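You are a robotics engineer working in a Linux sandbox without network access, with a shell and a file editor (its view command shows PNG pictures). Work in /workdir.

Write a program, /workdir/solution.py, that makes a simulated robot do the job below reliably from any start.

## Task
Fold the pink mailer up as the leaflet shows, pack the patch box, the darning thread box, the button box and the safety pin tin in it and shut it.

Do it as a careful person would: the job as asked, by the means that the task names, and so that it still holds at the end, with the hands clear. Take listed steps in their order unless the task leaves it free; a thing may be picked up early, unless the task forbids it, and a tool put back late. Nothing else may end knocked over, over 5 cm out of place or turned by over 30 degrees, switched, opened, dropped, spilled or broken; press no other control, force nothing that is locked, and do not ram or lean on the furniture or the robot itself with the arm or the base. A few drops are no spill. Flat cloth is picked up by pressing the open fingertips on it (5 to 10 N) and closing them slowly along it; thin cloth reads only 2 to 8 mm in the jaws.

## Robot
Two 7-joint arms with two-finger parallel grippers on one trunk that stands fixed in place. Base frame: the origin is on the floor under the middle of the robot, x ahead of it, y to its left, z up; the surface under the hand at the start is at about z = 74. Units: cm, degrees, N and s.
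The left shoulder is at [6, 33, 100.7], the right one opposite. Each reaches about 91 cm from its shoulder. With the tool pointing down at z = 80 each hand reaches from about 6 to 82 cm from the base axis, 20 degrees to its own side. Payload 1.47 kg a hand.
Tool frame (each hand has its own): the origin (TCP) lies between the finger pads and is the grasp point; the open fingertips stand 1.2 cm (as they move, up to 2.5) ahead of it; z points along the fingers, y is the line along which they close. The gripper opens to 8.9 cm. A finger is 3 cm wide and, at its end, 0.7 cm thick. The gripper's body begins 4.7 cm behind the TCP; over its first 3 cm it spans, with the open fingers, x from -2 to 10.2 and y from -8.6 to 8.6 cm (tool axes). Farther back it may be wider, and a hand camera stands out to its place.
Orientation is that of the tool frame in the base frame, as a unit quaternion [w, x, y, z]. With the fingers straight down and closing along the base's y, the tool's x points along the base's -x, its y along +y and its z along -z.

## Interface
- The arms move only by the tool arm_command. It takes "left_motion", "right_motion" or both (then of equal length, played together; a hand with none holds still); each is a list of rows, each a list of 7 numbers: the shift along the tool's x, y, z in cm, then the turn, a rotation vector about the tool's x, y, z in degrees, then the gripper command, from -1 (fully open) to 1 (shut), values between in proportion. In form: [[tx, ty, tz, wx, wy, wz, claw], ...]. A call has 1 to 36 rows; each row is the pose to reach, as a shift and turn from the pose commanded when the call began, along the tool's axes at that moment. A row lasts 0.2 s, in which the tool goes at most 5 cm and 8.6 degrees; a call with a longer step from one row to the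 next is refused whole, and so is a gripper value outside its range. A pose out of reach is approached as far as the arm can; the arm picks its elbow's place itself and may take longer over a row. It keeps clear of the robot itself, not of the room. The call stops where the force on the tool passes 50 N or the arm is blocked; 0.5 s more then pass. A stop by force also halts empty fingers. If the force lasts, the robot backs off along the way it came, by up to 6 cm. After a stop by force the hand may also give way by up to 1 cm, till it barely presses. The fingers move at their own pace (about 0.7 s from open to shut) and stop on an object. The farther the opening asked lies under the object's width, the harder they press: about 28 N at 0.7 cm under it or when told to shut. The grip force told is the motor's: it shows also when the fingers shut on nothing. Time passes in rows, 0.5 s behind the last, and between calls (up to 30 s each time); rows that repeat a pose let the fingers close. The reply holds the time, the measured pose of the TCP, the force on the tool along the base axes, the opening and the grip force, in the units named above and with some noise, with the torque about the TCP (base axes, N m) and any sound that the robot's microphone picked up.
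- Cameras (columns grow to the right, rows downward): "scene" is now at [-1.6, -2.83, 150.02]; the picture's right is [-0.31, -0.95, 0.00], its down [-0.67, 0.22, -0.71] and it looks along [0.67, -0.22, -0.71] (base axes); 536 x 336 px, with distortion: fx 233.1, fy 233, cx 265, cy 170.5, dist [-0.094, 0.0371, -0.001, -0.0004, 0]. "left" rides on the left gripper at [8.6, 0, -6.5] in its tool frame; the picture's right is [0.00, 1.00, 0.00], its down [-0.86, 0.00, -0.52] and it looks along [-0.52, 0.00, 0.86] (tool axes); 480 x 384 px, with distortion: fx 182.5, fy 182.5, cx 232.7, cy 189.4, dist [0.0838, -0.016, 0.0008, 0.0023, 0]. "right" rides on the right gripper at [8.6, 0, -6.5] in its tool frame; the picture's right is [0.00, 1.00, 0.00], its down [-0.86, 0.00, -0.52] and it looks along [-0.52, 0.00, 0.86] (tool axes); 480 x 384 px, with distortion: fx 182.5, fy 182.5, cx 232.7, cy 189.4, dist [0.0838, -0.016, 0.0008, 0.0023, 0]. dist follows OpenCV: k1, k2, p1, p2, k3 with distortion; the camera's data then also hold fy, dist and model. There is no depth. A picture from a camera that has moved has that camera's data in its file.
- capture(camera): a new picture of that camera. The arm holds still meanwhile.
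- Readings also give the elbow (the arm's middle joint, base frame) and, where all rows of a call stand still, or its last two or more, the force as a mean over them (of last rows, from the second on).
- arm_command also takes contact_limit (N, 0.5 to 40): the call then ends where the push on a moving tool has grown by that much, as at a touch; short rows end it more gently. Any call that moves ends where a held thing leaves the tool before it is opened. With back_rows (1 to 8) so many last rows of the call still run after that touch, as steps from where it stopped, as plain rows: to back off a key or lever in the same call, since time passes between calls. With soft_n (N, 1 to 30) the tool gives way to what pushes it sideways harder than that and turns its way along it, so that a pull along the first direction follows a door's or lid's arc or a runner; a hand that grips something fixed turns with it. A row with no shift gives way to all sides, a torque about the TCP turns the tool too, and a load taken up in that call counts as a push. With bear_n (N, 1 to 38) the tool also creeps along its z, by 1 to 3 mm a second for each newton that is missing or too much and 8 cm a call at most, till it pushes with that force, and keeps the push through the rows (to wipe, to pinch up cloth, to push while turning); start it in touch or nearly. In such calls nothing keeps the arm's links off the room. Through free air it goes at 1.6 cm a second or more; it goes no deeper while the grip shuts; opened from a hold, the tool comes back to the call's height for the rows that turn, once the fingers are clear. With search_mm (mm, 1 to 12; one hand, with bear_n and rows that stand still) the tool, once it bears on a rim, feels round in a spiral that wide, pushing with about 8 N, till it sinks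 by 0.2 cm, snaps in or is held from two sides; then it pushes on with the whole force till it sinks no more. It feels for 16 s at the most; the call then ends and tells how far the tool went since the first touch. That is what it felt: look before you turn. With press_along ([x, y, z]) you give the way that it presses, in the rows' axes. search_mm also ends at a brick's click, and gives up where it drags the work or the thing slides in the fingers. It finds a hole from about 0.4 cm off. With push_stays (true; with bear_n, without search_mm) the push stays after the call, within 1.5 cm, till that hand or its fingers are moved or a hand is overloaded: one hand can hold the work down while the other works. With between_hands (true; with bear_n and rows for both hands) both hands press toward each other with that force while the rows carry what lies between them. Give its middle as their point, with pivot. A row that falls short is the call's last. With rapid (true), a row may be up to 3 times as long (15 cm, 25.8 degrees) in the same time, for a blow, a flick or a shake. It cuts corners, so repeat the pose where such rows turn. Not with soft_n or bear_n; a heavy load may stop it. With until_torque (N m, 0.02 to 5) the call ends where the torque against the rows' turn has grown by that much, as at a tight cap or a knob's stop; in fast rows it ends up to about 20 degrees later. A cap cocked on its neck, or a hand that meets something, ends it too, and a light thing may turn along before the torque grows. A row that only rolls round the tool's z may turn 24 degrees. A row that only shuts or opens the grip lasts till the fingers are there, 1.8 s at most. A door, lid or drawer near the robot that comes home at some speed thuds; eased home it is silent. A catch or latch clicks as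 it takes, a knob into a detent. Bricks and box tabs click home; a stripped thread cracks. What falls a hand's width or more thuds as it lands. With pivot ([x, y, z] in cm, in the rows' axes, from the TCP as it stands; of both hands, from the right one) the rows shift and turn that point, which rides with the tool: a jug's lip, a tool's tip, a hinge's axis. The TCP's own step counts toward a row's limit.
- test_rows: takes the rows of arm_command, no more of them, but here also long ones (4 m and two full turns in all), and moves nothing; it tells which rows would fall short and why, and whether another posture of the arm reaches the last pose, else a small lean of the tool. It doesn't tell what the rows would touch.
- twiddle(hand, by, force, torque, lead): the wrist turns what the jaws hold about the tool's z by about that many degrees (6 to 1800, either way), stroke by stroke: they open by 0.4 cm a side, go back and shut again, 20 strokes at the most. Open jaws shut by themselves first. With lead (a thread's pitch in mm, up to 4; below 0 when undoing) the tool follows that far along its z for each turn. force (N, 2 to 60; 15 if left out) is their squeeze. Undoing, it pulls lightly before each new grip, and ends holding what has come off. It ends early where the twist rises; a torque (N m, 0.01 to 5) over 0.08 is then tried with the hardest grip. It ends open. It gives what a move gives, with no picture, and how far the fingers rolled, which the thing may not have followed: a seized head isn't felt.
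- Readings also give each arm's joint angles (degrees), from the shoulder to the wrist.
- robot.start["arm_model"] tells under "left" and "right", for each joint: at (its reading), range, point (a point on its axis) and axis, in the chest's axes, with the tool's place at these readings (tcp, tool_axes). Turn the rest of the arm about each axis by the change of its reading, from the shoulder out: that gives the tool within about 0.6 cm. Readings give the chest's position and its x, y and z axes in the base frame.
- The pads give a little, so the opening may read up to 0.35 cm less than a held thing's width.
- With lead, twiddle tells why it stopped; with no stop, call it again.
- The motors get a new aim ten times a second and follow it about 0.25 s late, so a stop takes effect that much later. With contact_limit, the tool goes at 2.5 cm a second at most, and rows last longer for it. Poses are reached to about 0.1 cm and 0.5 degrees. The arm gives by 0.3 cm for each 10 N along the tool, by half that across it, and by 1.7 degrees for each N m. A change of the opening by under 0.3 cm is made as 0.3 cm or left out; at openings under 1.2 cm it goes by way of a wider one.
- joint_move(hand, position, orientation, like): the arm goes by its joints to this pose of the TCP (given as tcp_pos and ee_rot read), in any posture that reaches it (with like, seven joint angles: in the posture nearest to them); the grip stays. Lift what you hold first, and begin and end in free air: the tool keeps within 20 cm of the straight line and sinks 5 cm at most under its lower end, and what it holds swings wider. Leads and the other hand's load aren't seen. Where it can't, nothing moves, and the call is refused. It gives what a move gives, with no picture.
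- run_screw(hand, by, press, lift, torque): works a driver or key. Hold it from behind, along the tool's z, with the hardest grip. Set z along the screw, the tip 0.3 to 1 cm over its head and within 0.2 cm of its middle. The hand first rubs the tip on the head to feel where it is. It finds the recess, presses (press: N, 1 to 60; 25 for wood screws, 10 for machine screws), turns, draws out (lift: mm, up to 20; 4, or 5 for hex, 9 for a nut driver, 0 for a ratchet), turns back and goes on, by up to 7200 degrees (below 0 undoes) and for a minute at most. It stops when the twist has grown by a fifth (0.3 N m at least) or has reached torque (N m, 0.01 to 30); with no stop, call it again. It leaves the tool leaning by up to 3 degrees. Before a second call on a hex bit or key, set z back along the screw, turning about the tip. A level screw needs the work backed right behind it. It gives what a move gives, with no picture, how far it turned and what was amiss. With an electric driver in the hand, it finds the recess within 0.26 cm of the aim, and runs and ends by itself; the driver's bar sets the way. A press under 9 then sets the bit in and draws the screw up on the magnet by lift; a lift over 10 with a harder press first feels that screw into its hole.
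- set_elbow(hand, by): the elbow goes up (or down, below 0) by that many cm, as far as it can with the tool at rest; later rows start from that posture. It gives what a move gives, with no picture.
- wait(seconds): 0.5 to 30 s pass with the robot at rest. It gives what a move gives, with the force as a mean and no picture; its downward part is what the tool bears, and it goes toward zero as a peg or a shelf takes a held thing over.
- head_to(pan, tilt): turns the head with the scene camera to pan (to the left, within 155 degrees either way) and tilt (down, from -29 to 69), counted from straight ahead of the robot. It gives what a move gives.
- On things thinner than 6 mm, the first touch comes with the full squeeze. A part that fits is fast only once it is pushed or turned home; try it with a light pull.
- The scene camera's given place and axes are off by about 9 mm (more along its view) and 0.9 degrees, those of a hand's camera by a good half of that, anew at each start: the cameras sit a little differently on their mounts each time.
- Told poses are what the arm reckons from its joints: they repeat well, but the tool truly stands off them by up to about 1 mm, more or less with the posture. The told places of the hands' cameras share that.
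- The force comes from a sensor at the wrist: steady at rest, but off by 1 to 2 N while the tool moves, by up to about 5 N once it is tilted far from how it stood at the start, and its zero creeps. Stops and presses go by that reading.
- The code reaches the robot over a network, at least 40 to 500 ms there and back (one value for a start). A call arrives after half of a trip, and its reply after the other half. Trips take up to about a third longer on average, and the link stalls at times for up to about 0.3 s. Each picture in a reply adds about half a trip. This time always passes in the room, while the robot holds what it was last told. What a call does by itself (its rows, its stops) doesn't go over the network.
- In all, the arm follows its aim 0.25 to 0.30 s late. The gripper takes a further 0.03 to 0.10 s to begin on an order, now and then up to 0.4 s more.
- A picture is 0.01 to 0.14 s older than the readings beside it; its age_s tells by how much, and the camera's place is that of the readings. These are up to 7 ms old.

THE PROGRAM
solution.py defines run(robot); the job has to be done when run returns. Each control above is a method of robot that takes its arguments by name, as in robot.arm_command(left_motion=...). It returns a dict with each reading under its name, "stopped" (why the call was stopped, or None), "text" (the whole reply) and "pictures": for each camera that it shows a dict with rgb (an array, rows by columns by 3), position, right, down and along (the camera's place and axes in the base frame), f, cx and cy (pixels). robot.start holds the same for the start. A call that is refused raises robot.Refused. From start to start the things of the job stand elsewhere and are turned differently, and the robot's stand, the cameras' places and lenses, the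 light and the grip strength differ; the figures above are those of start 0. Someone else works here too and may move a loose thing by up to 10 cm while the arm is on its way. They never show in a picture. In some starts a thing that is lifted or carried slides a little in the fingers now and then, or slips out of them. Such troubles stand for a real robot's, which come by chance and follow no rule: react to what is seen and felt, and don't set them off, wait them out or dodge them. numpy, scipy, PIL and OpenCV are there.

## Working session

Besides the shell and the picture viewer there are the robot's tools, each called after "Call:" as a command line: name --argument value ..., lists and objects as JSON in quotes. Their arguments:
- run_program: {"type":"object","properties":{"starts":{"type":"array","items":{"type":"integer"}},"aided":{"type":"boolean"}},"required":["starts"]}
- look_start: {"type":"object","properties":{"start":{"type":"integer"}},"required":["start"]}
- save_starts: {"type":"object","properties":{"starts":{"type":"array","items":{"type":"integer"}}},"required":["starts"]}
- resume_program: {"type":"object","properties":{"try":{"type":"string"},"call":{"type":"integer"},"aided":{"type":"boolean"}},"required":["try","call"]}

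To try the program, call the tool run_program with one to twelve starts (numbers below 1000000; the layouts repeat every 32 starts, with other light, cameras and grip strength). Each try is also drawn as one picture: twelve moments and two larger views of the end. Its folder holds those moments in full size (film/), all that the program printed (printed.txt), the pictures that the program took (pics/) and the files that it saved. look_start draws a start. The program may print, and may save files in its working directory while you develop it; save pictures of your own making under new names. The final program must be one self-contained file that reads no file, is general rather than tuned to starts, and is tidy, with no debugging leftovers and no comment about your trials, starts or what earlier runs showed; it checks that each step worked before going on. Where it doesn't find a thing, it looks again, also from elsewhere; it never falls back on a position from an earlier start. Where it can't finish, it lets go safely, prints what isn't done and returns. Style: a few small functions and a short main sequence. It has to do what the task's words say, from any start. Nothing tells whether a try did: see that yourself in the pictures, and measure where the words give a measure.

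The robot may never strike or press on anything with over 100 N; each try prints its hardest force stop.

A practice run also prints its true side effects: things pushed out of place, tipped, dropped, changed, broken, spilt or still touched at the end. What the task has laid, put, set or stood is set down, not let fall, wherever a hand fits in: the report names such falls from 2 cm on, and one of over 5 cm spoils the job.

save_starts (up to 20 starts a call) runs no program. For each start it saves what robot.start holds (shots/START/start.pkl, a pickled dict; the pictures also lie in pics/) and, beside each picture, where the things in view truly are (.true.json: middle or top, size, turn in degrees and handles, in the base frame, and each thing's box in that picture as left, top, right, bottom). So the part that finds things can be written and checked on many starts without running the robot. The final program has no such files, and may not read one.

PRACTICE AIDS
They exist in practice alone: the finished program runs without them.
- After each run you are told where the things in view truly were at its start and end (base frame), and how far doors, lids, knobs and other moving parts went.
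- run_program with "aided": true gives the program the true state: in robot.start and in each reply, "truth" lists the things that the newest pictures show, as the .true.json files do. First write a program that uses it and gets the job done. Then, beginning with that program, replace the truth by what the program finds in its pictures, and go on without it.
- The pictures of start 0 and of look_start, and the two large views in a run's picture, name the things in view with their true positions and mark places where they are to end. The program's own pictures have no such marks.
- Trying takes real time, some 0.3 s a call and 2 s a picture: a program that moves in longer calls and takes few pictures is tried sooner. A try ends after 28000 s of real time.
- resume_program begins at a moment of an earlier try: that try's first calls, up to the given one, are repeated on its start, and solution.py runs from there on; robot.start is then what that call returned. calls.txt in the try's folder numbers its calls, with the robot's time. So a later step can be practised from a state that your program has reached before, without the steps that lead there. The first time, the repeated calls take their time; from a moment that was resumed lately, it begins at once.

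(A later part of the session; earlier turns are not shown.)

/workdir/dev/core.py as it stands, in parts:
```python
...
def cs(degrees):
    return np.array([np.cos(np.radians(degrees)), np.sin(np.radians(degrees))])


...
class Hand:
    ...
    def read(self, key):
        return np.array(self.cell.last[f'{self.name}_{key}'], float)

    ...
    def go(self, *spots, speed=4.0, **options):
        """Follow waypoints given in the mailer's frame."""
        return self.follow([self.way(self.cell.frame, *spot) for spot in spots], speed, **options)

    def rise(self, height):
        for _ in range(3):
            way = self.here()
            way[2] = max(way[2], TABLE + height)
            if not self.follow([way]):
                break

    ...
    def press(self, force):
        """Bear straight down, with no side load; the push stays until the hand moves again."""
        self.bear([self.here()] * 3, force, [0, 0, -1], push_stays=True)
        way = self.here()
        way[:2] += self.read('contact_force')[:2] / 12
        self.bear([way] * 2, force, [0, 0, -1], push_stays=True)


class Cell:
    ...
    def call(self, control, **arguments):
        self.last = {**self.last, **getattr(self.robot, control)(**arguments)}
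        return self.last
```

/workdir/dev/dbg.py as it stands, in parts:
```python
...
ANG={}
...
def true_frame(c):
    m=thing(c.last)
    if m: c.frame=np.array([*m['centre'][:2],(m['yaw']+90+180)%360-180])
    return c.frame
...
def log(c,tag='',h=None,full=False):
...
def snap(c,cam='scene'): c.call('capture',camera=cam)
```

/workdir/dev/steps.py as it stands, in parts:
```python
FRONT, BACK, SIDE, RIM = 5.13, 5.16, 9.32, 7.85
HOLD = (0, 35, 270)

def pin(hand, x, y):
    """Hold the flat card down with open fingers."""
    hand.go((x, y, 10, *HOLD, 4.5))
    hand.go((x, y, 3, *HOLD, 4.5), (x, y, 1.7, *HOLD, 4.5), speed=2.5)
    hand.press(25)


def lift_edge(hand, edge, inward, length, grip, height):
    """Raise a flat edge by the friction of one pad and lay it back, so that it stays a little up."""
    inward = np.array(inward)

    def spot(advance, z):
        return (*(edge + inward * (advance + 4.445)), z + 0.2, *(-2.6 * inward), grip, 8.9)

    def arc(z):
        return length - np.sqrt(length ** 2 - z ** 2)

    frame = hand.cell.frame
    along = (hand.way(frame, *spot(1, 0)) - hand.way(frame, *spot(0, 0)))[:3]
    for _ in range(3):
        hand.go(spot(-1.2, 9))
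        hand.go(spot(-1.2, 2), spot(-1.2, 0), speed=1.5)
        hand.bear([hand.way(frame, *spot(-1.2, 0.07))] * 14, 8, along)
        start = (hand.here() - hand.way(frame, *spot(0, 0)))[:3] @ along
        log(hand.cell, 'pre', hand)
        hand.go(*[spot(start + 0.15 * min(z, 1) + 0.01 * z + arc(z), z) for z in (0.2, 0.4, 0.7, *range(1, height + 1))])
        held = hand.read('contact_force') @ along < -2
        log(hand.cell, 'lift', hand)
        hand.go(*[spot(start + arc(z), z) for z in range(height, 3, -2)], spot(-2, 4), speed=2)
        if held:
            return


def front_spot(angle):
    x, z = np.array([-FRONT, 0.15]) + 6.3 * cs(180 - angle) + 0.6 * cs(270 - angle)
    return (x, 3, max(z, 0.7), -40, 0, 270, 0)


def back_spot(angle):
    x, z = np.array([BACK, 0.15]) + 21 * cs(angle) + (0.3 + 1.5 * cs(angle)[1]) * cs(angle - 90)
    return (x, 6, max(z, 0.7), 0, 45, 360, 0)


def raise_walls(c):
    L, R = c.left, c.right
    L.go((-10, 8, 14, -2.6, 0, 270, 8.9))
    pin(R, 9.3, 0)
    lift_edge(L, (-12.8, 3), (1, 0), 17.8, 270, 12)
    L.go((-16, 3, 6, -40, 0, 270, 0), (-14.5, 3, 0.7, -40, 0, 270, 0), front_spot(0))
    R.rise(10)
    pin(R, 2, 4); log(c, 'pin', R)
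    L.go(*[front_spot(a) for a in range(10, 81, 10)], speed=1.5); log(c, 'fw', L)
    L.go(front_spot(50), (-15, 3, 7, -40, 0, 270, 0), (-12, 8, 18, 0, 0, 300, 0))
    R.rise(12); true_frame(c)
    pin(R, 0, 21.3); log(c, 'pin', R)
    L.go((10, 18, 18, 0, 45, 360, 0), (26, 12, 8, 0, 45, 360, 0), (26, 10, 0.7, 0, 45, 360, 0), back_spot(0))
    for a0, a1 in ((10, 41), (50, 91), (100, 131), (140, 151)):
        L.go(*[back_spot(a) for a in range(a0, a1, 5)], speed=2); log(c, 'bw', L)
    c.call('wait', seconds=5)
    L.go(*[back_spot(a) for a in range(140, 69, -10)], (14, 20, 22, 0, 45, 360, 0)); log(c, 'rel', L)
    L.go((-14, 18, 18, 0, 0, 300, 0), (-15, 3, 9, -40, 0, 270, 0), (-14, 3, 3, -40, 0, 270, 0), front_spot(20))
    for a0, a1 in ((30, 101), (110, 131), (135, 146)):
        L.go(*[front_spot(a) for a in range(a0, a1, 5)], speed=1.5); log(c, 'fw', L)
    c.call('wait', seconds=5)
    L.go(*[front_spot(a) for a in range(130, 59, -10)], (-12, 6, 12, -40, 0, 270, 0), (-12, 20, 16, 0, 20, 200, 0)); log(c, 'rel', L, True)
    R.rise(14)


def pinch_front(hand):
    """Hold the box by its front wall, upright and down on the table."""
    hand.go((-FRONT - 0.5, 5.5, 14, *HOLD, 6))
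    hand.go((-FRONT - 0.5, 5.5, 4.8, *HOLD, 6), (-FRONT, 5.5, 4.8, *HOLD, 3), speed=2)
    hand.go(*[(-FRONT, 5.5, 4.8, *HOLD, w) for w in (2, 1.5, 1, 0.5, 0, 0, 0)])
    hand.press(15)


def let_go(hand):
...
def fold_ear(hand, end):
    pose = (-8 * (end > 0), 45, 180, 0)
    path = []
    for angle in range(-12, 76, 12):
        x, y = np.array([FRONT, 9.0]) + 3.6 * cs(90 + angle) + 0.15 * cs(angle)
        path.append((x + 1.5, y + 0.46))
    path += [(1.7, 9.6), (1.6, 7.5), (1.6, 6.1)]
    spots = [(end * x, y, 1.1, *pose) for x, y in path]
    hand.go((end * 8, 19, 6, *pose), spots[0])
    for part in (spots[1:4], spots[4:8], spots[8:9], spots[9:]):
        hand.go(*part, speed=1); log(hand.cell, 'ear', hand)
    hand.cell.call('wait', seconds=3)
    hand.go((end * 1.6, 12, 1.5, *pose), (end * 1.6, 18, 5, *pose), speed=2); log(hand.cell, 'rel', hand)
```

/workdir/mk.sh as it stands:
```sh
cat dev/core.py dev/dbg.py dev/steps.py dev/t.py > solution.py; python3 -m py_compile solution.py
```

Call:
run_program --starts '[19]' --aided true

```text
start 19: the program ran to its end; ended at 149 s after 61 calls; force stops 0; side effects: kit mailer front is still touched; picture: runs/036_start19/film.png
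truly, at the start (base frame, cm): pink mailer middle [46.8, 5.0, 74.1], turned -90.0 degrees; patch box middle [56.3, 35.4, 74.8], turned 68.0 degrees; pink mailer inside top [47.2, 5.0, 74.3], turned -90.0 degrees; darning thread box middle [42.7, -28.8, 74.8], turned -16.0 degrees; button box middle [43.5, 37.6, 74.8], turned 9.0 degrees; safety pin tin middle [53.8, -26.7, 74.8], turned 160.0 degrees; pink mailer right wall top middle [46.8, -12.4, 74.1], turned to 0.0 degrees (shut 90.0, open 0.0); pink mailer right outer wall middle [46.8, -8.2, 74.1], turned to -0.0 degrees (shut 90.0, open 0.0); pink mailer right inner wall middle [46.8, -16.5, 74.1], turned to 0.0 degrees (shut 90.0, open 0.0); pink mailer right front ear middle [37.9, -6.3, 74.1], turned to -0.0 degrees (shut 90.0, open 0.0); pink mailer right back ear middle [55.7, -6.3, 74.1], turned to 0.0 degrees (shut 90.0, open 0.0); pink mailer front wall middle [37.8, 5.0, 74.1], turned to -0.0 degrees (shut 90.0, open 0.0); pink mailer left inner wall middle [46.8, 26.5, 74.1], turned to 0.0 degrees (shut 90.0, open 0.0); pink mailer left wall top middle [46.8, 22.4, 74.1], turned to 0.0 degrees (shut 90.0, open 0.0); pink mailer left front ear middle [37.9, 16.3, 74.1], turned to -0.0 degrees (shut 90.0, open 0.0); pink mailer back wall middle [55.8, 5.0, 74.1], turned to -0.0 degrees (shut 90.0, open 0.0)
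truly, at the end (base frame, cm): pink mailer middle [48.5, 4.7, 74.2], turned -94.0 degrees; patch box middle [56.3, 35.4, 74.8], turned 68.0 degrees; pink mailer inside top [48.9, 4.6, 74.3], turned -94.0 degrees; darning thread box middle [42.7, -28.8, 74.8], turned -16.0 degrees; button box middle [43.5, 37.6, 74.8], turned 9.0 degrees; safety pin tin middle [53.8, -26.7, 74.8], turned 160.0 degrees; pink mailer right front ear middle [42.5, -6.2, 77.8], turned to -0.3 degrees (shut 90.0, open 0.0); pink mailer left inner wall middle [50.0, 26.1, 74.2], turned to 0.3 degrees (shut 90.0, open 0.0); pink mailer left wall top middle [49.7, 22.0, 74.2], turned to 0.3 degrees (shut 90.0, open 0.0); pink mailer front wall middle [43.3, 5.0, 78.0], turned to 89.4 degrees (shut 90.0, open 0.0); pink mailer left outer wall middle [49.4, 17.8, 74.2], turned to 0.0 degrees (shut 90.0, open 0.0); pink mailer right outer wall middle [47.6, -8.5, 74.2], turned to 0.1 degrees (shut 90.0, open 0.0); pink mailer left front ear middle [46.2, 14.1, 77.9], turned to 82.2 degrees (shut 90.0, open 0.0); pink mailer right wall top middle [47.3, -12.7, 74.2], turned to -0.3 degrees (shut 90.0, open 0.0); pink mailer left back ear middle [58.0, 15.3, 74.8], turned to -0.9 degrees (shut 90.0, open 0.0); pink mailer right back ear middle [56.5, -7.2, 74.8], turned to 0.4 degrees (shut 90.0, open 0.0)
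truly, parts that move: pink mailer right wall top turns from 90 (shut) to 0 (open) degrees: 0 at the start, -0.4 to 1.8 on the way, -0.3 at the end; pink mailer right outer wall turns from 90 (shut) to 0 (open) degrees: -0 at the start, -0.7 to 3.1 on the way, 0.1 at the end; pink mailer right inner wall turns from 90 (shut) to 0 (open) degrees: 0 at the start, -0.4 to 1.8 on the way, 0.3 at the end; pink mailer right front ear turns from 90 (shut) to 0 (open) degrees: -0 at the start, -0.3 to -0 on the way, -0.3 at the end; pink mailer right back ear turns from 90 (shut) to 0 (open) degrees: 0 at the start, 0 to 0.5 on the way, 0.4 at the end; pink mailer front wall turns from 90 (shut) to 0 (open) degrees: -0 at the start, -0 to 134 on the way, 89.4 at the end; pink mailer left inner wall turns from 90 (shut) to 0 (open) degrees: 0 at the start, 0 to 0.4 on the way, 0.3 at the end; pink mailer left wall top turns from 90 (shut) to 0 (open) degrees: 0 at the start, 0 to 0.4 on the way, 0.3 at the end
 L[-8.2  2.9  0.2] F[-8.3  0.3  4.5]  tip-base0.1,tip-fW0.0
lift  #9 L[-3.3  3.1 12.3] F[-7.1  1.5  4.6] LoW=3 RoW=3 bW=38 fW=10 dM[1.4 0.1 0. ] tilt38 
  !12 stopped in row 3 (right hand): the held thing left the tool; the commanded pose is now the measured one
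pin   #17 R[ 2.3 -3.9  1.1] F[-1.9 -0.8 24.6] RoW=1 bW=11 fW=22 dM[ 0.5  0.  -2. ] tilt0 tip-base0.0,tip-bW0.0
fw    #18 L[-6.8  2.9  6.4] F[-2.8 -1.2 -0.5] LoW=0 fW=75 dM[ 0.5  0.  -2. ] tilt0 tip-fW0.0,finger-fW0.2
  !20 stopped in row 3 (right hand): the held thing left the tool; the commanded pose is now the measured one
pin   #25 R[  0.  -21.3   1.1] F[-0.1  0.4 23.8] fW=36 tip-RiW0.0
bw    #27 L[22.1  6.  12.8] F[0.1 0.2 0.4] bW=8 
bw    #28 L[ 6.9  6.  21.1] F[ 0.4  0.  -0.1]  
bw    #29 L[-7.2  6.  17.2] F[0.1 0.  0.4]  
bw    #30 L[-12.5   6.   11.6] F[ 0.3 -0.1  0.3]  
rel   #32 L[13.9 19.9 22.1] F[ 0.3 -0.2  0.5]  
fw    #34 L[-4.7  3.1  6.3] F[-2.5  0.  -0.4] RWt=2 RiW=2 fW=92 dM[ 0.7 -0.1 -2. ] tilt3 tip-fW0.0,finger-fW0.0
fw    #35 L[-1.5  2.9  5.5] F[-1.4 -0.3  2. ] RWt=-0 fW=118 dM[ 1.  -0.1 -2. ] tilt0 tip-fW0.0,finger-fW0.1
fw    #36 L[-0.3  3.1  4.3] F[-1.8 -0.7  2.2] fW=134 dM[ 1.  -0.1 -2. ] tilt0 tip-fW0.0,finger-fW0.3
rel   #38 L[-12.   19.9  16. ] F[ 0.1 -0.2  0. ] fW=78 dM[ 1.  -0.1 -2. ] tilt0 
  !39 stopped in row 3 (right hand): the held thing left the tool; the commanded pose is now the measured one
pinch #45 R[-5.1 -5.5  3.1] F[ 1.2  3.  12.6] w0.27 bW=10 fW=89 dM[0.2 0.  0. ] tilt0 tip-fW0.0,finger-fW0.0,finger-RfE0.1,palm-RfE0.2
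ear   #48 L[-5.3 12.8  1.1] F[-1.5  1.5 -0.3] LfE=15 dM[ 0.3 -0.1 -1. ] tilt0 tip-LfE0.0,tip-LoW0.4,finger-LfE0.0
ear   #49 L[-3.3 10.8  1.2] F[-0.7  1.   0.9] LfE=66 dM[ 0.3 -0.1 -1. ] tilt0 tip-LfE0.0,finger-LfE0.2
ear   #50 L[-1.7  9.6  1.1] F[ 0.   1.1 -0.3] LfE=88 dM[ 0.3 -0.1 -1. ] tilt0 tip-LfE0.0,tip-LoW0.4,finger-LfE0.4
ear   #51 L[-1.6  6.1  1.1] F[1.  0.6 0.5] LfE=154 dM[ 0.3 -0.1  0. ] tilt0 tip-base0.4,tip-LfE0.3
rel   #53 L[-1.6 18.   4.9] F[ 0.4 -0.3  0.1] LfE=88 dM[ 0.2 -0.1  0. ] tilt0 
ear   #55 L[ 5.3 12.8  1.1] F[ 0.3 -0.1 -0.1]  dM[ 0.2 -0.1  0. ] tilt0 tip-LbE0.4,tip-LoW0.2
ear   #56 L[ 3.3 10.7  1.1] F[ 0.3 -0.2  0.5]  dM[ 0.2 -0.1  0. ] tilt0 tip-LoW0.2
ear   #57 L[1.7 9.6 1.2] F[ 0.4 -0.3  0. ]  dM[ 0.2 -0.1  0. ] tilt0 tip-LoW0.3
ear   #58 L[1.6 6.1 1.1] F[0.8 0.4 0.1] LfE=104 dM[ 0.2 -0.1  0. ] tilt0 tip-base0.2,finger-LfE0.3,knuckle-LfE0.1
rel   #60 L[ 1.6 18.   5. ] F[ 0.2 -0.3  0.5] LfE=82 dM[0.2 0.  0. ] tilt0
```

```bash
cd /workdir; python3 - <<'EOF'
s=open('dev/steps.py').read()
s=s.replace('''def pin(hand, x, y):''','''def pin(hand, x, y, width):''').replace("*HOLD, 4.5)","*HOLD, width)")
s=s.replace("pin(R, 9.3, 0)","pin(R, 9.3, 0, 4.5)").replace("pin(R, 0, 21.3)","pin(R, 0, 21.3, 7)")
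a=s.index("    pin(R, 2, 4)"); b=s.index("    for a0, a1 in ((10, 41)")
s=s[:a]+'''    pin(R, 0, 3, 2); log(c, 'pin', R)
    L.go(*[front_spot(a) for a in range(10, 81, 10)], speed=1.5); log(c, 'fw', L)
    L.go(front_spot(50), (-15, 3, 7, -40, 0, 270, 0), (-12, 12, 16, 0, 0, 300, 0),
         (10, 22, 16, 0, 45, 360, 0), (26, 12, 8, 0, 45, 360, 0), (26, 10, 0.7, 0, 45, 360, 0), back_spot(0))
    L.go(*[back_spot(a) for a in range(10, 71, 10)], speed=2); log(c, 'bw', L)
    L.go(*[back_spot(a) for a in range(60, 19, -10)]); log(c, 'bw', L)
    R.rise(12); true_frame(c)
    pin(R, 0, 21.3, 7); log(c, 'pin', R)
'''+s[b:]
s=s.replace("((10, 41), (50, 91), (100, 131), (140, 151))","((30, 91), (100, 141), (145, 151))")
s=s.replace("((30, 101), (110, 131), (135, 146))","((30, 131), (135, 146), (150, 156))")
s=s.replace("return (x, 6, max(z, 0.7), 0, 45, 360, 0)","return (x, 5, max(z, 0.7), 0, 45, 360, 0)")
s=s.replace("hand.press(15)","hand.press(7)").replace("pose = (-8 * (end > 0), 45, 180, 0)","pose = (0, 45, 180, 0)")
s=s.replace("for part in (spots[1:4], spots[4:8], spots[8:9], spots[9:]):","for part in (spots[1:4], spots[4:9], spots[9:]):")
s+='''

def side_spot(angle):
    y, z = np.array([SIDE, 0.15]) + 13.5 * cs(angle) + 0.6 * cs(angle - 90)
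    return (-1, y, max(z, 0.7), 0, 40, 180, 0)


def raise_side(hand):
    lift_edge(hand, (-2.8, 25.3), (0, -1), 16, 180, 10)
    hand.go((-1, 28, 6, 0, 40, 180, 0), (-1, 26.5, 0.7, 0, 40, 180, 0), side_spot(0))
    for a0, a1 in ((10, 61), (70, 91)):
        hand.go(*[side_spot(a) for a in range(a0, a1, 10)], speed=2); log(hand.cell, 'side', hand, True)
'''
open('dev/steps.py','w').write(s)
EOF
cat > dev/t.py <<'EOF'
def run(robot):
    c=Cell(robot); L,R=c.left,c.right; true_frame(c)
    raise_walls(c); true_frame(c)
    pinch_front(R); log(c,'pinch',R,True)
    fold_ear(L,-1); fold_ear(L,1); snap(c)
    raise_side(L); snap(c)
EOF
sh mk.sh
```

```text
(no output)
```

Call:
run_program --starts '[19]' --aided true

```text
start 19: the program ran to its end; ended at 206 s after 77 calls; force stops 0; side effects: kit mailer front is still touched; kit mailer left inner is still touched; picture: runs/037_start19/film.png
truly, at the start (base frame, cm): pink mailer middle [46.8, 5.0, 74.1], turned -90.0 degrees; patch box middle [56.3, 35.4, 74.8], turned 68.0 degrees; pink mailer inside top [47.2, 5.0, 74.3], turned -90.0 degrees; darning thread box middle [42.7, -28.8, 74.8], turned -16.0 degrees; button box middle [43.5, 37.6, 74.8], turned 9.0 degrees; safety pin tin middle [53.8, -26.7, 74.8], turned 160.0 degrees; pink mailer right wall top middle [46.8, -12.4, 74.1], turned to 0.0 degrees (shut 90.0, open 0.0); pink mailer right outer wall middle [46.8, -8.2, 74.1], turned to -0.0 degrees (shut 90.0, open 0.0); pink mailer right inner wall middle [46.8, -16.5, 74.1], turned to 0.0 degrees (shut 90.0, open 0.0); pink mailer right front ear middle [37.9, -6.3, 74.1], turned to -0.0 degrees (shut 90.0, open 0.0); pink mailer right back ear middle [55.7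, -6.3, 74.1], turned to 0.0 degrees (shut 90.0, open 0.0); pink mailer front wall middle [37.8, 5.0, 74.1], turned to -0.0 degrees (shut 90.0, open 0.0); pink mailer left inner wall middle [46.8, 26.5, 74.1], turned to 0.0 degrees (shut 90.0, open 0.0); pink mailer left wall top middle [46.8, 22.4, 74.1], turned to 0.0 degrees (shut 90.0, open 0.0); pink mailer left front ear middle [37.9, 16.3, 74.1], turned to -0.0 degrees (shut 90.0, open 0.0); pink mailer back wall middle [55.8, 5.0, 74.1], turned to -0.0 degrees (shut 90.0, open 0.0)
truly, at the end (base frame, cm): pink mailer middle [48.5, 4.4, 74.1], turned -95.0 degrees; patch box middle [56.3, 35.4, 74.8], turned 68.0 degrees; pink mailer inside top [48.9, 4.4, 74.3], turned -95.0 degrees; darning thread box middle [42.7, -28.8, 74.8], turned -16.0 degrees; button box middle [43.5, 37.6, 74.8], turned 9.0 degrees; safety pin tin middle [53.8, -26.7, 74.8], turned 160.0 degrees; pink mailer left inner wall middle [49.4, 14.1, 86.2], turned to 5.1 degrees (shut 90.0, open 0.0); pink mailer right front ear middle [42.4, -6.4, 77.8], turned to -0.4 degrees (shut 90.0, open 0.0); pink mailer front wall middle [43.4, 4.8, 78.0], turned to 89.9 degrees (shut 90.0, open 0.0); pink mailer left wall top middle [49.4, 14.5, 82.2], turned to 7.3 degrees (shut 90.0, open 0.0); pink mailer left lid wing middle [57.5, 14.7, 86.3], turned to 0.0 degrees (shut 90.0, open 0.0); pink mailer right outer wall middle [47.4, -8.8, 74.2], turned to 0.1 degrees (shut 90.0, open 0.0); pink mailer left outer wall middle [49.4, 14.1, 78.0], turned to 83.8 degrees (shut 90.0, open 0.0); pink mailer left front ear middle [46.4, 13.6, 77.9], turned to 89.0 degrees (shut 90.0, open 0.0); pink mailer right back ear middle [53.7, -7.4, 77.7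], turned to -1.0 degrees (shut 90.0, open 0.0); pink mailer left back ear middle [53.3, 13.1, 78.3], turned to 87.3 degrees (shut 90.0, open 0.0)
truly, parts that move: pink mailer right wall top turns from 90 (shut) to 0 (open) degrees: 0 at the start, -0.6 to 1.7 on the way, -0.2 at the end; pink mailer right outer wall turns from 90 (shut) to 0 (open) degrees: -0 at the start, -0 to 3.2 on the way, 0.1 at the end; pink mailer right inner wall turns from 90 (shut) to 0 (open) degrees: 0 at the start, 0 to 1.7 on the way, 0.2 at the end; pink mailer right front ear turns from 90 (shut) to 0 (open) degrees: -0 at the start, -13 to -0 on the way, -0.4 at the end; pink mailer right back ear turns from 90 (shut) to 0 (open) degrees: 0 at the start, -4 to 0.1 on the way, -1 at the end; pink mailer front wall turns from 90 (shut) to 0 (open) degrees: -0 at the start, -0 to 142.7 on the way, 89.9 at the end; pink mailer left inner wall turns from 90 (shut) to 0 (open) degrees: 0 at the start, 0 to 12.6 on the way, 5.1 at the end; pink mailer left wall top turns from 90 (shut) to 0 (open) degrees: 0 at the start, 0 to 14.5 on the way, 7.3 at the end
F[-1.3  0.7 25. ]  tip-RiW0.0
bw    #28 L[ 6.9  5.  21.1] F[1.  0.2 0.2] RWt=2 RiW=2 RoW=2 l=7 dM[-0.1 -0.   0. ] tilt6 
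bw    #29 L[-10.1   5.   14.7] F[0.6 0.2 0.2] RWt=-1 RoW=-0 
bw    #30 L[-12.5   5.   11.6] F[0.8 0.4 0.9] RbE=-3 l=18 
rel   #32 L[14.  19.9 21.8] F[ 0.  -0.1  0.2] RbE=-1 bW=78 
fw    #34 L[-1.6  3.   5.5] F[-1.5  1.1  2.4] fW=119 l=7 dM[ 0.9 -0.1 -2. ] tilt0 tip-fW0.0,finger-fW0.2
fw    #35 L[-0.3  3.   4.2] F[-1.7  0.2  3.8] fW=135 dM[ 0.9 -0.1 -2. ] tilt0 tip-fW0.0
fw    #36 L[0.3 2.9 3.8] F[-4.   1.4 11.3] LfE=-7 RfE=-7 fW=141 dM[ 1.1 -0.  -2. ] tilt0 tip-fW0.0,finger-fW0.4
rel   #38 L[-12.   20.   15.8] F[ 0.  -0.1  0.1] LfE=-0 RfE=-0 fW=84 dM[ 1.1 -0.  -2. ] tilt0 
  !39 stopped in row 3 (right hand): the held thing left the tool; the commanded pose is now the measured one
pinch #45 R[-5.2 -5.5  4.5] F[-0.1 -1.   8.1] w0.27 bW=75 fW=90 l=7 tip-fW0.0,finger-fW0.0,finger-RfE0.1
ear   #47 L[-5.3 12.9  1.1] F[-1.3  0.6 -0.2] LfE=16 dM[ 0.2 -0.2 -1. ] tilt0 tip-LfE0.0,tip-LoW0.4,finger-LfE0.0
ear   #48 L[-1.8  9.6  1.2] F[0.3 0.6 0.1] LfE=88 dM[ 0.2 -0.1  0. ] tilt0 tip-LfE0.0,finger-LfE0.3
ear   #49 L[-1.6  6.2  1.1] F[0.9 0.5 0.1] LfE=150 tip-base0.4,tip-LfE0.0,finger-LfE0.3
rel   #51 L[-1.6 18.   4.9] F[ 0.2 -0.3 -0.1] LfE=86 
ear   #53 L[ 5.2 12.9  1.1] F[1.5 0.9 0.3] LbE=25 dM[ 0.  -0.1  1. ] tilt0 tip-LbE0.0,tip-LoW0.4,finger-LbE0.0
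ear   #54 L[1.7 9.6 1.2] F[0.5 1.  0. ] LbE=88 tip-LbE0.0,finger-LbE0.3
ear   #55 L[1.6 6.1 1.1] F[-0.3  0.5  0.4] LbE=143 bW=78 dM[ 0.2 -0.2  0. ] tilt0 tip-base0.4,tip-LbE0.0,finger-LbE0.3,conn-LG0.1
rel   #57 L[ 1.5 18.   5. ] F[ 0.1 -0.7  0.5] LbE=82 
pre   #61 L[-2.7 20.4  0.2] F[1.  7.4 0.8] bW=75 dM[ 0.1 -0.4  0. ] tilt0 tip-LoW0.2,tip-LiW0.0
lift  #62 L[-2.8 16.2 10.3] F[0.1 0.  0.2]  dM[ 0.1 -0.3  0. ] tilt0 
pre   #66 L[-2.8 20.3  0.3] F[0.5 7.4 1.8]  dM[ 0.1 -0.4  0. ] tilt0 tip-LoW0.2,tip-LiW0.0
lift  #67 L[-2.8 16.2 10.3] F[0.6 1.3 0.5] LWt=14 LiW=13 LoW=28 dM[ 0.1 -0.3  0. ] tilt0 tip-LiW0.0
pre   #71 L[-2.8 20.4  0.2] F[-0.3  7.1  3.5] LWt=2 LiW=1 LoW=1 dM[ 0.1 -0.3  0. ] tilt0 tip-LoW0.1,tip-LiW0.0,finger-LiW0.3
lift  #72 L[-2.9 16.3 10.3] F[-0.   1.4  0.6] LWt=11 LiW=9 LoW=32 dM[ 0.1 -0.3  0. ] tilt0 tip-LiW0.0,finger-LiW0.4
side  #75 L[-1.1 16.4 11.5] F[ 0.4  0.4 -0.5] LWt=8 LfE=87 LiW=6 LoW=57 fW=90 dM[ 0.1 -0.2  0. ] tilt0 tip-LiW0.2,finger-LiW0.1
side  #76 L[-1.   9.9 13.7] F[ 0.3  0.2 -0.4] LWt=7 LbE=87 LfE=89 LiW=5 LoW=84 fW=90 dM[ 0.1 -0.2  0. ] tilt0 tip-LiW0.0,finger-LiW0.3
```

```bash
cd /workdir; cat >> dev/steps.py <<'EOF'


def roll_spot(angle):
    share = (angle - 90) / 90
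    lean, width = 40 * (1 - share), 6 * share
    y, z = np.array([SIDE, RIM]) + 5.6 * cs(angle) + 0.15 * cs(angle - 90) + (width / 2 + 0.65) * cs(-lean)
    return (-0.5, y, z, 0, lean, 180, width)


def roll_side(hand):
    c = hand.cell
    for a0, a1 in ((90, 121), (130, 151), (160, 181)):
        hand.go(*[roll_spot(a) for a in range(a0, a1, 10)], speed=1); log(c, 'roll', hand)
    for z in (6.5, 5, 3.7):
        hand.go((-0.5, 7.2, z, 0, 0, 180, 6), speed=0.7); log(c, 'down', hand)
    for w0, w1 in ((6, 3), (3, 1.6), (1.6, 1), (1, 0)):
        hand.go(*[(-0.5, 9.5 - max(w, 1) / 2, 3.7, 0, 0, 180, w) for w in np.linspace(w0, w1, 6)]); log(c, 'shut', hand); print(hand.read('width'),hand.read('gripper_force'))
    snap(c)
    hand.go(*[(-0.5, 9, 3.9, 0, 0, 180, 3)] * 3); log(c, 'open', hand, True)
    hand.rise(16); log(c, 'up', hand, True)
EOF
cat > dev/t.py <<'EOF'
def run(robot):
    c=Cell(robot); L,R=c.left,c.right; true_frame(c); c.opening={'left':0,'right':0}
    roll_side(L); snap(c)
EOF
sh mk.sh
```

```text
(no output)
```

Call:
resume_program --try "037_start19" --call 76 --aided true

```text
start 19: the program ran to its end; ended at 228 s after 14 calls; force stops 0; side effects: kit mailer front is still touched; picture: runs/038_start19/film.png
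truly, at the start (base frame, cm): pink mailer middle [46.8, 5.0, 74.1], turned -90.0 degrees; patch box middle [56.3, 35.4, 74.8], turned 68.0 degrees; pink mailer inside top [47.2, 5.0, 74.3], turned -90.0 degrees; darning thread box middle [42.7, -28.8, 74.8], turned -16.0 degrees; button box middle [43.5, 37.6, 74.8], turned 9.0 degrees; safety pin tin middle [53.8, -26.7, 74.8], turned 160.0 degrees; pink mailer right wall top middle [46.8, -12.4, 74.1], turned to 0.0 degrees (shut 90.0, open 0.0); pink mailer right outer wall middle [46.8, -8.2, 74.1], turned to -0.0 degrees (shut 90.0, open 0.0); pink mailer right inner wall middle [46.8, -16.5, 74.1], turned to 0.0 degrees (shut 90.0, open 0.0); pink mailer right front ear middle [37.9, -6.3, 74.1], turned to -0.0 degrees (shut 90.0, open 0.0); pink mailer right back ear middle [55.7, -6.3, 74.1], turned to 0.0 degrees (shut 90.0, open 0.0); pink mailer front wall middle [37.8, 5.0, 74.1], turned to -0.0 degrees (shut 90.0, open 0.0); pink mailer left inner wall middle [46.8, 26.5, 74.1], turned to 0.0 degrees (shut 90.0, open 0.0); pink mailer left wall top middle [46.8, 22.4, 74.1], turned to 0.0 degrees (shut 90.0, open 0.0); pink mailer left front ear middle [37.9, 16.3, 74.1], turned to -0.0 degrees (shut 90.0, open 0.0); pink mailer back wall middle [55.8, 5.0, 74.1], turned to -0.0 degrees (shut 90.0, open 0.0)
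truly, at the end (base frame, cm): pink mailer middle [48.5, 4.5, 74.1], turned -95.0 degrees; patch box middle [56.3, 35.4, 74.8], turned 68.0 degrees; pink mailer inside top [48.9, 4.4, 74.3], turned -95.0 degrees; darning thread box middle [42.7, -28.8, 74.8], turned -16.0 degrees; button box middle [43.5, 37.6, 74.8], turned 9.0 degrees; safety pin tin middle [53.8, -26.7, 74.8], turned 160.0 degrees; pink mailer right front ear middle [42.4, -6.3, 77.8], turned to -0.4 degrees (shut 90.0, open 0.0); pink mailer front wall middle [43.3, 4.9, 78.0], turned to 89.6 degrees (shut 90.0, open 0.0); pink mailer right outer wall middle [47.4, -8.7, 74.2], turned to 0.1 degrees (shut 90.0, open 0.0); pink mailer left wall top middle [49.3, 13.5, 82.0], turned to 69.3 degrees (shut 90.0, open 0.0); pink mailer left lid wing middle [57.8, 14.8, 86.3], turned to 0.0 degrees (shut 90.0, open 0.0); pink mailer right back ear middle [53.8, -7.3, 77.7], turned to -0.9 degrees (shut 90.0, open 0.0); pink mailer right wall top middle [47.0, -12.8, 74.2], turned to -0.2 degrees (shut 90.0, open 0.0); pink mailer back wall middle [54.8, 3.9, 77.8], turned to 72.2 degrees (shut 90.0, open 0.0); pink mailer tuck flap middle [58.5, 3.6, 94.7], turned to 1.3 degrees (shut 90.0, open 0.0); pink mailer lid middle [56.9, 3.8, 86.4], turned to 6.8 degrees (shut 90.0, open 0.0)
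truly, parts that move: pink mailer right wall top turns from 90 (shut) to 0 (open) degrees: 0 at the start, -0.6 to 1.7 on the way, -0.2 at the end; pink mailer right outer wall turns from 90 (shut) to 0 (open) degrees: -0 at the start, -0 to 3.2 on the way, 0.1 at the end; pink mailer right inner wall turns from 90 (shut) to 0 (open) degrees: 0 at the start, 0 to 1.7 on the way, 0.2 at the end; pink mailer right front ear turns from 90 (shut) to 0 (open) degrees: -0 at the start, -13 to -0 on the way, -0.4 at the end; pink mailer right back ear turns from 90 (shut) to 0 (open) degrees: 0 at the start, -4 to 0.1 on the way, -0.9 at the end; pink mailer front wall turns from 90 (shut) to 0 (open) degrees: -0 at the start, -0 to 142.7 on the way, 89.6 at the end; pink mailer left inner wall turns from 90 (shut) to 0 (open) degrees: 0 at the start, 0 to 110 on the way, 109.7 at the end; pink mailer left wall top turns from 90 (shut) to 0 (open) degrees: 0 at the start, 0 to 80.2 on the way, 69.3 at the end
roll  #1 L[-0.4  8.2 12.1] F[0.6 1.5 0.2] LWt=17 LbE=90 LfE=90 LiW=13 LoW=90 fW=90 tip-LiW0.1
roll  #2 L[-0.5  7.1 10.2] F[0.2 0.4 1.5] LWt=49 l=7 tip-LiW0.1
roll  #3 L[-0.5  7.3  8. ] F[ 0.4 -0.4  2.2] LWt=70 LiW=23 tip-LiW0.1
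down  #4 L[-0.5  7.1  6.5] F[ 0.2 -0.2  1.7] LWt=72 LiW=38 bW=73 tip-LiW0.0
down  #5 L[-0.5  7.3  5. ] F[ 0.8 -0.6  1.6] LWt=75 LiW=50 tip-LiW0.0
down  #6 L[-0.5  7.1  3.7] F[ 0.1 -1.3  0.6] LWt=77 LiW=56 tip-LiW0.0
shut  #7 L[-0.5  8.   3.6] F[ 0.9  0.8 -0.3] LWt=80 LiW=75 tip-LfE0.3,tip-LoW0.0,tip-LiW0.0,finger-LfE0.3,finger-LoW0.0,finger-LiW0.4
3.0 1.3
shut  #8 L[-0.5  8.7  3.7] F[ 0.8 -0.5 -0.3] LiW=89 tip-LfE0.3,tip-LoW0.0,tip-LiW0.0,finger-LfE0.3,finger-LoW0.0,finger-LiW0.2
1.76 4.2
shut  #9 L[-0.5  8.9  3.7] F[ 0.4 -2.7  0.3] w1.36 LWt=72 LiW=103 tip-LfE0.4,tip-LoW0.1,tip-LiW0.0,finger-LfE0.4,finger-LoW0.1,finger-LiW0.0
1.36 9.4
shut  #10 L[-0.5  9.1  3.8] F[-0.4 -0.5  2.9] w0.94 LWt=70 LiW=110 tip-LfE0.2,tip-LbE0.4,tip-LoW0.1,tip-LiW0.0,finger-LfE0.2,finger-LoW0.1,finger-LiW0.0
0.94 24.9
open  #12 L[-0.4  9.   3.8] F[ 0.1 -0.1  0.1] LWt=69 LbE=90 LfE=90 LiW=110 LoW=90 bW=72 fW=90 
up    #13 L[-0.5  9.  16.1] F[0.3 0.  0.3] LWt=69 bW=72 fW=90 l=7
```

```bash
cd /workdir; ls runs/038_start19/pics runs/038_start19/film; python3 -c "
from PIL import Image
import glob
fs=sorted(glob.glob('runs/038_start19/film/*'))
im=Image.open(fs[-1]); print(im.size)
im=Image.open('runs/038_start19/film.png'); print(im.size)
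"
```

```text
runs/038_start19/film:
00_0s.png
01_20s.png
02_32s.png
03_54s.png
04_77s.png
05_101s.png
06_113s.png
07_137s.png
08_162s.png
09_194s.png
10_217s.png
11_228s.png

runs/038_start19/pics:
115_scene.json
115_scene.png
118_scene.json
118_scene.png
(640, 400)
(1280, 1000)
```

View /workdir/runs/038_start19/film.png

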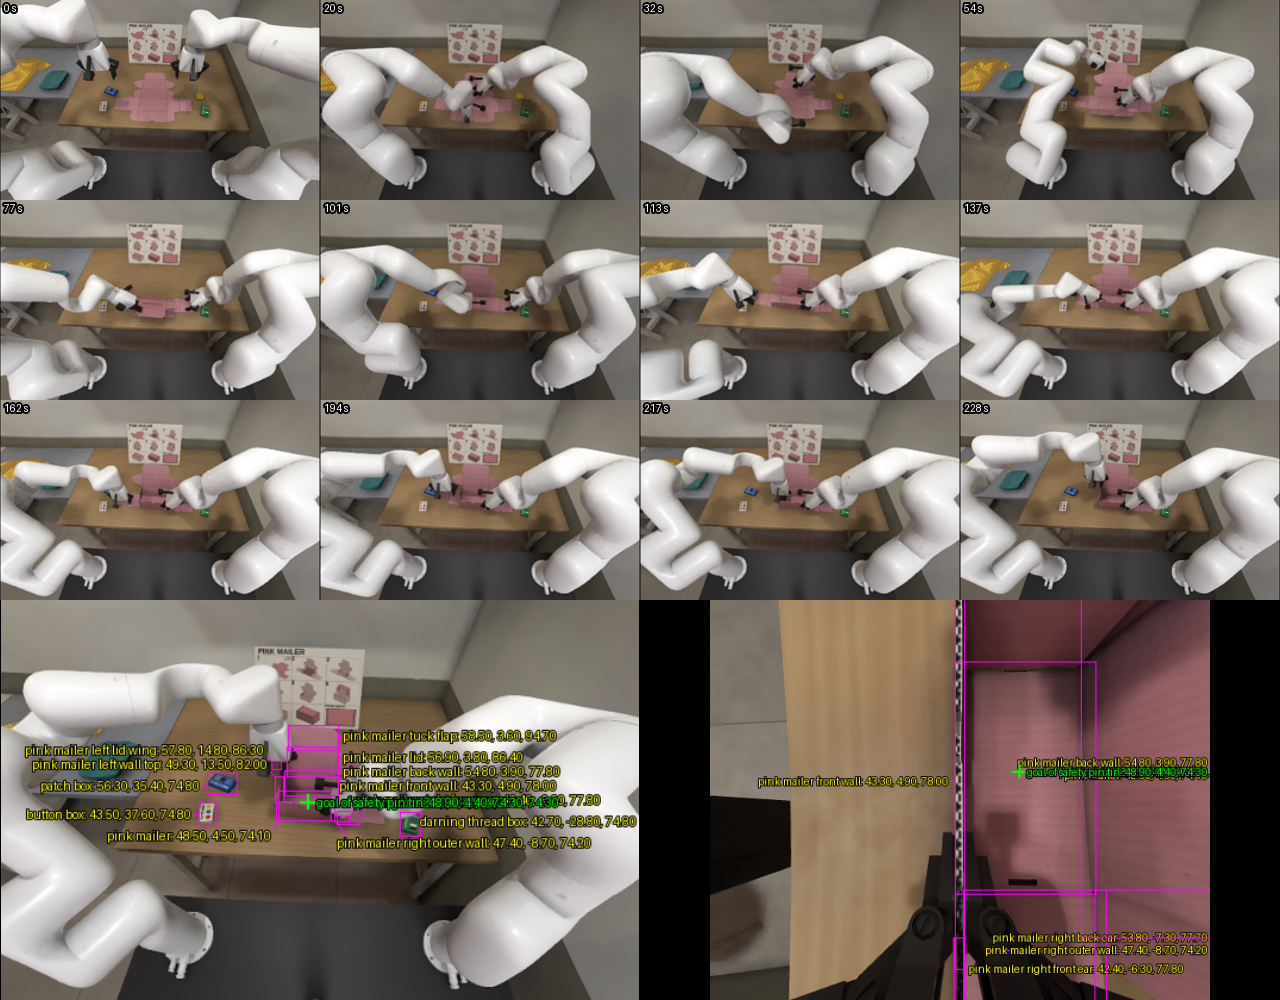

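```bash
cd /workdir; python3 - <<'EOF'
s=open('dev/steps.py').read()
a=s.index("def back_spot"); b=s.index("def raise_walls")
s=s[:a]+'''def back_spot(angle, radius=21, lean=45):
    x, z = np.array([BACK, 0.15]) + radius * cs(angle) + (0.3 + 1.5 * cs(angle)[1]) * cs(angle - 90)
    return (x, 5, max(z, 0.7), 0, lean, 360, 0)


'''+s[b:]
a=s.index("    for a0, a1 in ((30, 91)"); b=s.index("def pinch_front")
s=s[:a]+'''    L.go(*[back_spot(a) for a in range(30, 131, 10)], back_spot(134, 21, 15), speed=2); log(c, 'bw', L)
    L.go(back_spot(133, 9, 15), speed=2); log(c, 'bw', L)
    L.press(9); log(c, 'press', L); print(ANG['bW'])
    c.call('wait', seconds=25); print(ANG['bW'])
    L.go(back_spot(130, 9, 15), back_spot(125, 21, 15), back_spot(120),
         *[back_spot(a) for a in range(110, 69, -10)], (14, 20, 22, 0, 45, 360, 0), speed=2); log(c, 'rel', L); print(ANG['bW'])
    L.go((-14, 18, 18, 0, 0, 300, 0), (-15, 3, 9, -40, 0, 270, 0), (-14, 3, 3, -40, 0, 270, 0), front_spot(20))
    L.go(*[front_spot(a) for a in range(30, 146, 5)], speed=1.5); log(c, 'fw', L)
    L.press(10); log(c, 'press', L)
    c.call('wait', seconds=25)
    L.go(*[front_spot(a) for a in range(130, 59, -10)], (-12, 6, 12, -40, 0, 270, 0), (-12, 20, 16, 0, 20, 200, 0)); log(c, 'rel', L, True)
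    R.rise(14)


'''+s[b:]
s=s.replace("lift_edge(hand, (-2.8, 25.3), (0, -1), 16, 180, 10)","lift_edge(hand, (-2.8, 25.3), (0, -1), 14, 180, 10)")
s=s.replace("@ along < -2","@ along < -1")
s=s.replace('''    for a0, a1 in ((10, 61), (70, 91)):
        hand.go(*[side_spot(a) for a in range(a0, a1, 10)], speed=2); log(hand.cell, 'side', hand, True)
''','''    hand.go(*[side_spot(a) for a in range(10, 91, 10)], speed=2); log(hand.cell, 'side', hand, True)
    hand.go(*[side_spot(a) for a in range(80, 19, -10)]); log(hand.cell, 'rel', hand)
''')
a=s.index("def roll_side")
s=s[:a]+'''def roll_side(hand):
    c = hand.cell
    hand.go((-1, 26, 14, 0, 40, 180, 0), (-1, 25, 6, 0, 40, 180, 0), side_spot(20))
    hand.go(*[side_spot(a) for a in range(30, 91, 10)], speed=2); log(c, 'side', hand)
    hand.go(*[roll_spot(a) for a in range(90, 181, 10)], speed=1); log(c, 'roll', hand)
    hand.go((-0.5, 7.2, 3.7, 0, 0, 180, 6), speed=0.7); log(c, 'down', hand)
    hand.go(*[(-0.5, 9.5 - max(w, 1) / 2, 3.7, 0, 0, 180, w) for w in np.linspace(6, 0, 16)]); log(c, 'shut', hand)
    print({k:v for k,v in c.last.items() if k not in ('truth','pictures','text','arm_model') and 'left' not in k and 'right' not in k})
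    hand.go(*[(-0.5, 9, 3.9, 0, 0, 180, 3)] * 3); log(c, 'open', hand, True)
    hand.rise(16)
'''
s=s.replace("""    for part in (spots[1:4], spots[4:9], spots[9:]):
        hand.go(*part, speed=1); log(hand.cell, 'ear', hand)
""","""    hand.go(*spots[1:], speed=1); log(hand.cell, 'ear', hand)
""")
s+='''

def swap(c, holder, worker):
    let_go(worker); true_frame(c)
    worker.go((-6, 20, 18, 0, 30, 200, 0))
    holder.go((-6, 12, 18, *HOLD, 6))
    pinch_front(holder); log(c, 'pinch', holder)
'''
open('dev/steps.py','w').write(s)
EOF
cat > dev/t.py <<'EOF'
def run(robot):
    c=Cell(robot); L,R=c.left,c.right; true_frame(c)
    raise_walls(c); true_frame(c)
    pinch_front(R); log(c,'pinch',R,True)
    fold_ear(L,-1); fold_ear(L,1)
    swap(c,L,R)
    fold_ear(R,-1); fold_ear(R,1); raise_side(R); R.go((-3,26,16,0,30,200,0))
    swap(c,R,L)
    raise_side(L); roll_side(L)
    swap(c,L,R)
    roll_side(R); let_go(L); log(c,'end',None,True); snap(c)
EOF
sh mk.sh
```

```text
(no output)
```

Call:
run_program --starts '[19]' --aided true

```text
start 19: the program ran to its end; ended at 434 s after 143 calls; force stops 0; side effects: pressed on wallx- with the arm or base; picture: runs/039_start19/film.png
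truly, at the start (base frame, cm): pink mailer middle [46.8, 5.0, 74.1], turned -90.0 degrees; patch box middle [56.3, 35.4, 74.8], turned 68.0 degrees; pink mailer inside top [47.2, 5.0, 74.3], turned -90.0 degrees; darning thread box middle [42.7, -28.8, 74.8], turned -16.0 degrees; button box middle [43.5, 37.6, 74.8], turned 9.0 degrees; safety pin tin middle [53.8, -26.7, 74.8], turned 160.0 degrees; pink mailer right wall top middle [46.8, -12.4, 74.1], turned to 0.0 degrees (shut 90.0, open 0.0); pink mailer right outer wall middle [46.8, -8.2, 74.1], turned to -0.0 degrees (shut 90.0, open 0.0); pink mailer right inner wall middle [46.8, -16.5, 74.1], turned to 0.0 degrees (shut 90.0, open 0.0); pink mailer right front ear middle [37.9, -6.3, 74.1], turned to -0.0 degrees (shut 90.0, open 0.0); pink mailer right back ear middle [55.7, -6.3, 74.1], turned to 0.0 degrees (shut 90.0, open 0.0); pink mailer front wall middle [37.8, 5.0, 74.1], turned to -0.0 degrees (shut 90.0, open 0.0); pink mailer left inner wall middle [46.8, 26.5, 74.1], turned to 0.0 degrees (shut 90.0, open 0.0); pink mailer left wall top middle [46.8, 22.4, 74.1], turned to 0.0 degrees (shut 90.0, open 0.0); pink mailer left front ear middle [37.9, 16.3, 74.1], turned to -0.0 degrees (shut 90.0, open 0.0); pink mailer back wall middle [55.8, 5.0, 74.1], turned to -0.0 degrees (shut 90.0, open 0.0)
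truly, at the end (base frame, cm): pink mailer middle [49.7, 4.4, 74.1], turned -100.0 degrees; patch box middle [56.9, 32.8, 74.8], turned 57.0 degrees; pink mailer inside top [50.1, 4.3, 74.3], turned -100.0 degrees; darning thread box middle [42.7, -28.8, 74.8], turned -16.0 degrees; button box middle [43.5, 37.6, 74.8], turned 9.0 degrees; safety pin tin middle [53.8, -26.7, 74.8], turned 160.0 degrees; pink mailer right lid wing middle [55.6, -7.9, 86.4], turned to 0.1 degrees (shut 90.0, open 0.0); pink mailer left inner wall middle [51.9, 17.0, 82.2], turned to 59.4 degrees (shut 90.0, open 0.0); pink mailer lid middle [57.6, 3.0, 86.5], turned to 0.4 degrees (shut 90.0, open 0.0); pink mailer tuck flap middle [59.4, 2.7, 94.8], turned to 0.9 degrees (shut 90.0, open 0.0); pink mailer left front ear middle [48.0, 14.1, 78.1], turned to 81.9 degrees (shut 90.0, open 0.0); pink mailer front wall middle [44.2, 5.4, 77.9], turned to 83.4 degrees (shut 90.0, open 0.0); pink mailer left lid wing middle [59.5, 13.9, 86.4], turned to 0.0 degrees (shut 90.0, open 0.0); pink mailer right front ear middle [42.2, -5.7, 77.8], turned to -0.4 degrees (shut 90.0, open 0.0); pink mailer right back ear middle [54.0, -7.8, 77.7], turned to -8.9 degrees (shut 90.0, open 0.0); pink mailer left wall top middle [52.3, 19.6, 79.3], turned to 38.4 degrees (shut 90.0, open 0.0)
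truly, parts that move: pink mailer right wall top turns from 90 (shut) to 0 (open) degrees: 0 at the start, -0.5 to 11.3 on the way, 11.3 at the end; pink mailer right outer wall turns from 90 (shut) to 0 (open) degrees: -0 at the start, -0 to 2.8 on the way, 0 at the end; pink mailer right inner wall turns from 90 (shut) to 0 (open) degrees: 0 at the start, -1.1 to 0.5 on the way, -0.1 at the end; pink mailer right front ear turns from 90 (shut) to 0 (open) degrees: -0 at the start, -6.7 to -0 on the way, -0.4 at the end; pink mailer right back ear turns from 90 (shut) to 0 (open) degrees: 0 at the start, -9.1 to 0.1 on the way, -8.9 at the end; pink mailer front wall turns from 90 (shut) to 0 (open) degrees: -0 at the start, -0 to 139.7 on the way, 83.4 at the end; pink mailer left inner wall turns from 90 (shut) to 0 (open) degrees: 0 at the start, -1.2 to 111.9 on the way, 59.4 at the end; pink mailer left wall top turns from 90 (shut) to 0 (open) degrees: 0 at the start, 0 to 71.7 on the way, 38.4 at the end

  !125 hardest press of base, trunk or arm so far: 67 N
  !126 hardest press of base, trunk or arm so far: 67 N
  !127 hardest press of base, trunk or arm so far: 67 N
  !128 hardest press of base, trunk or arm so far: 67 N
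  !129 hardest press of base, trunk or arm so far: 67 N
  !130 hardest press of base, trunk or arm so far: 67 N
  !131 hardest press of base, trunk or arm so far: 67 N
  !132 hardest press of base, trunk or arm so far: 67 N
  !133 hardest press of base, trunk or arm so far: 67 N
pinch #133 L[-5.1  5.5  4.8] F[ 1.2 -1.6  6.3] w0.27 LWt=43 LbE=76 LfE=83 LiW=71 LoW=31 dM[0.1 0.2 0. ] tilt0 tip-fW0.0,finger-fW0.0,finger-LfE0.0,knuckle-LiW0.0
  !134 hardest press of base, trunk or arm so far: 67 N | stopped in row 3 (right hand): the arm was blocked (forearm on something outside); the commanded pose is now the measured one | STOP stopped in row 3 (right hand): the a
  !135 hardest press of base, trunk or arm so far: 81 N | stopped in row 2 (right hand): the arm was blocked (forearm on something outside); the commanded pose is now the measured one | STOP stopped in row 2 (right hand): the a
side  #135 R[ -2.6 -24.1  15. ] F[ 0.9  0.1 -0.6]  dM[-0.   0.3  0. ] tilt0 
  !136 hardest press of base, trunk or arm so far: 81 N | stopped in row 2 (right hand): the arm was blocked; the commanded pose is now the measured one | STOP stopped in row 2 (right hand): the arm was blocked; the commanded p
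roll  #136 R[ -2.4 -24.2  15.2] F[ 0.4 -0.1 -0.8]  dM[-0.   0.2  0. ] tilt0 
  !137 hardest press of base, trunk or arm so far: 81 N
down  #137 R[-0.6 -7.2  3.6] F[-0.2  0.4  0.1]  dM[-0.   0.2  0. ] tilt0 
  !138 hardest press of base, trunk or arm so far: 81 N
shut  #138 R[-0.4 -9.   3.7] F[-0.2  0.9  0. ]  dM[-0.   0.2  0. ] tilt0 
{'stopped': None, 'clock': 427.2, 'chest position': [-0.01, -0.01, 100.72], 'chest axes': [[1.0, 0.0, 0.0], [0.0, 1.0, 0.0], [0.0, 0.0, 1.0]], 'head pan, tilt': [1.3, 55.6], 'hardest press of base, trunk or arm so far': '81 N', 'stops so far': 14}
  !139 hardest press of base, trunk or arm so far: 81 N
open  #139 R[-0.5 -9.   4. ] F[-0.2  0.2  0.1] LbE=76 LfE=82 LiW=71 LoW=31 RWt=11 RbE=-9 fW=89 dM[-0.   0.2  0. ] tilt0 
  !140 hardest press of base, trunk or arm so far: 81 N
  !141 hardest press of base, trunk or arm so far: 81 N
  !142 hardest press of base, trunk or arm so far: 81 N
end   #142 L[-5.3  5.7 16. ] F[ 0.5 -0.5  0.4] R[-0.5 -9.  16. ] F[ 0.1  0.8 -0.4] LWt=38 LfE=82 LiW=59 RbE=-9 fW=83 dM[ 0.4  0.4 -2. ] tilt0
```

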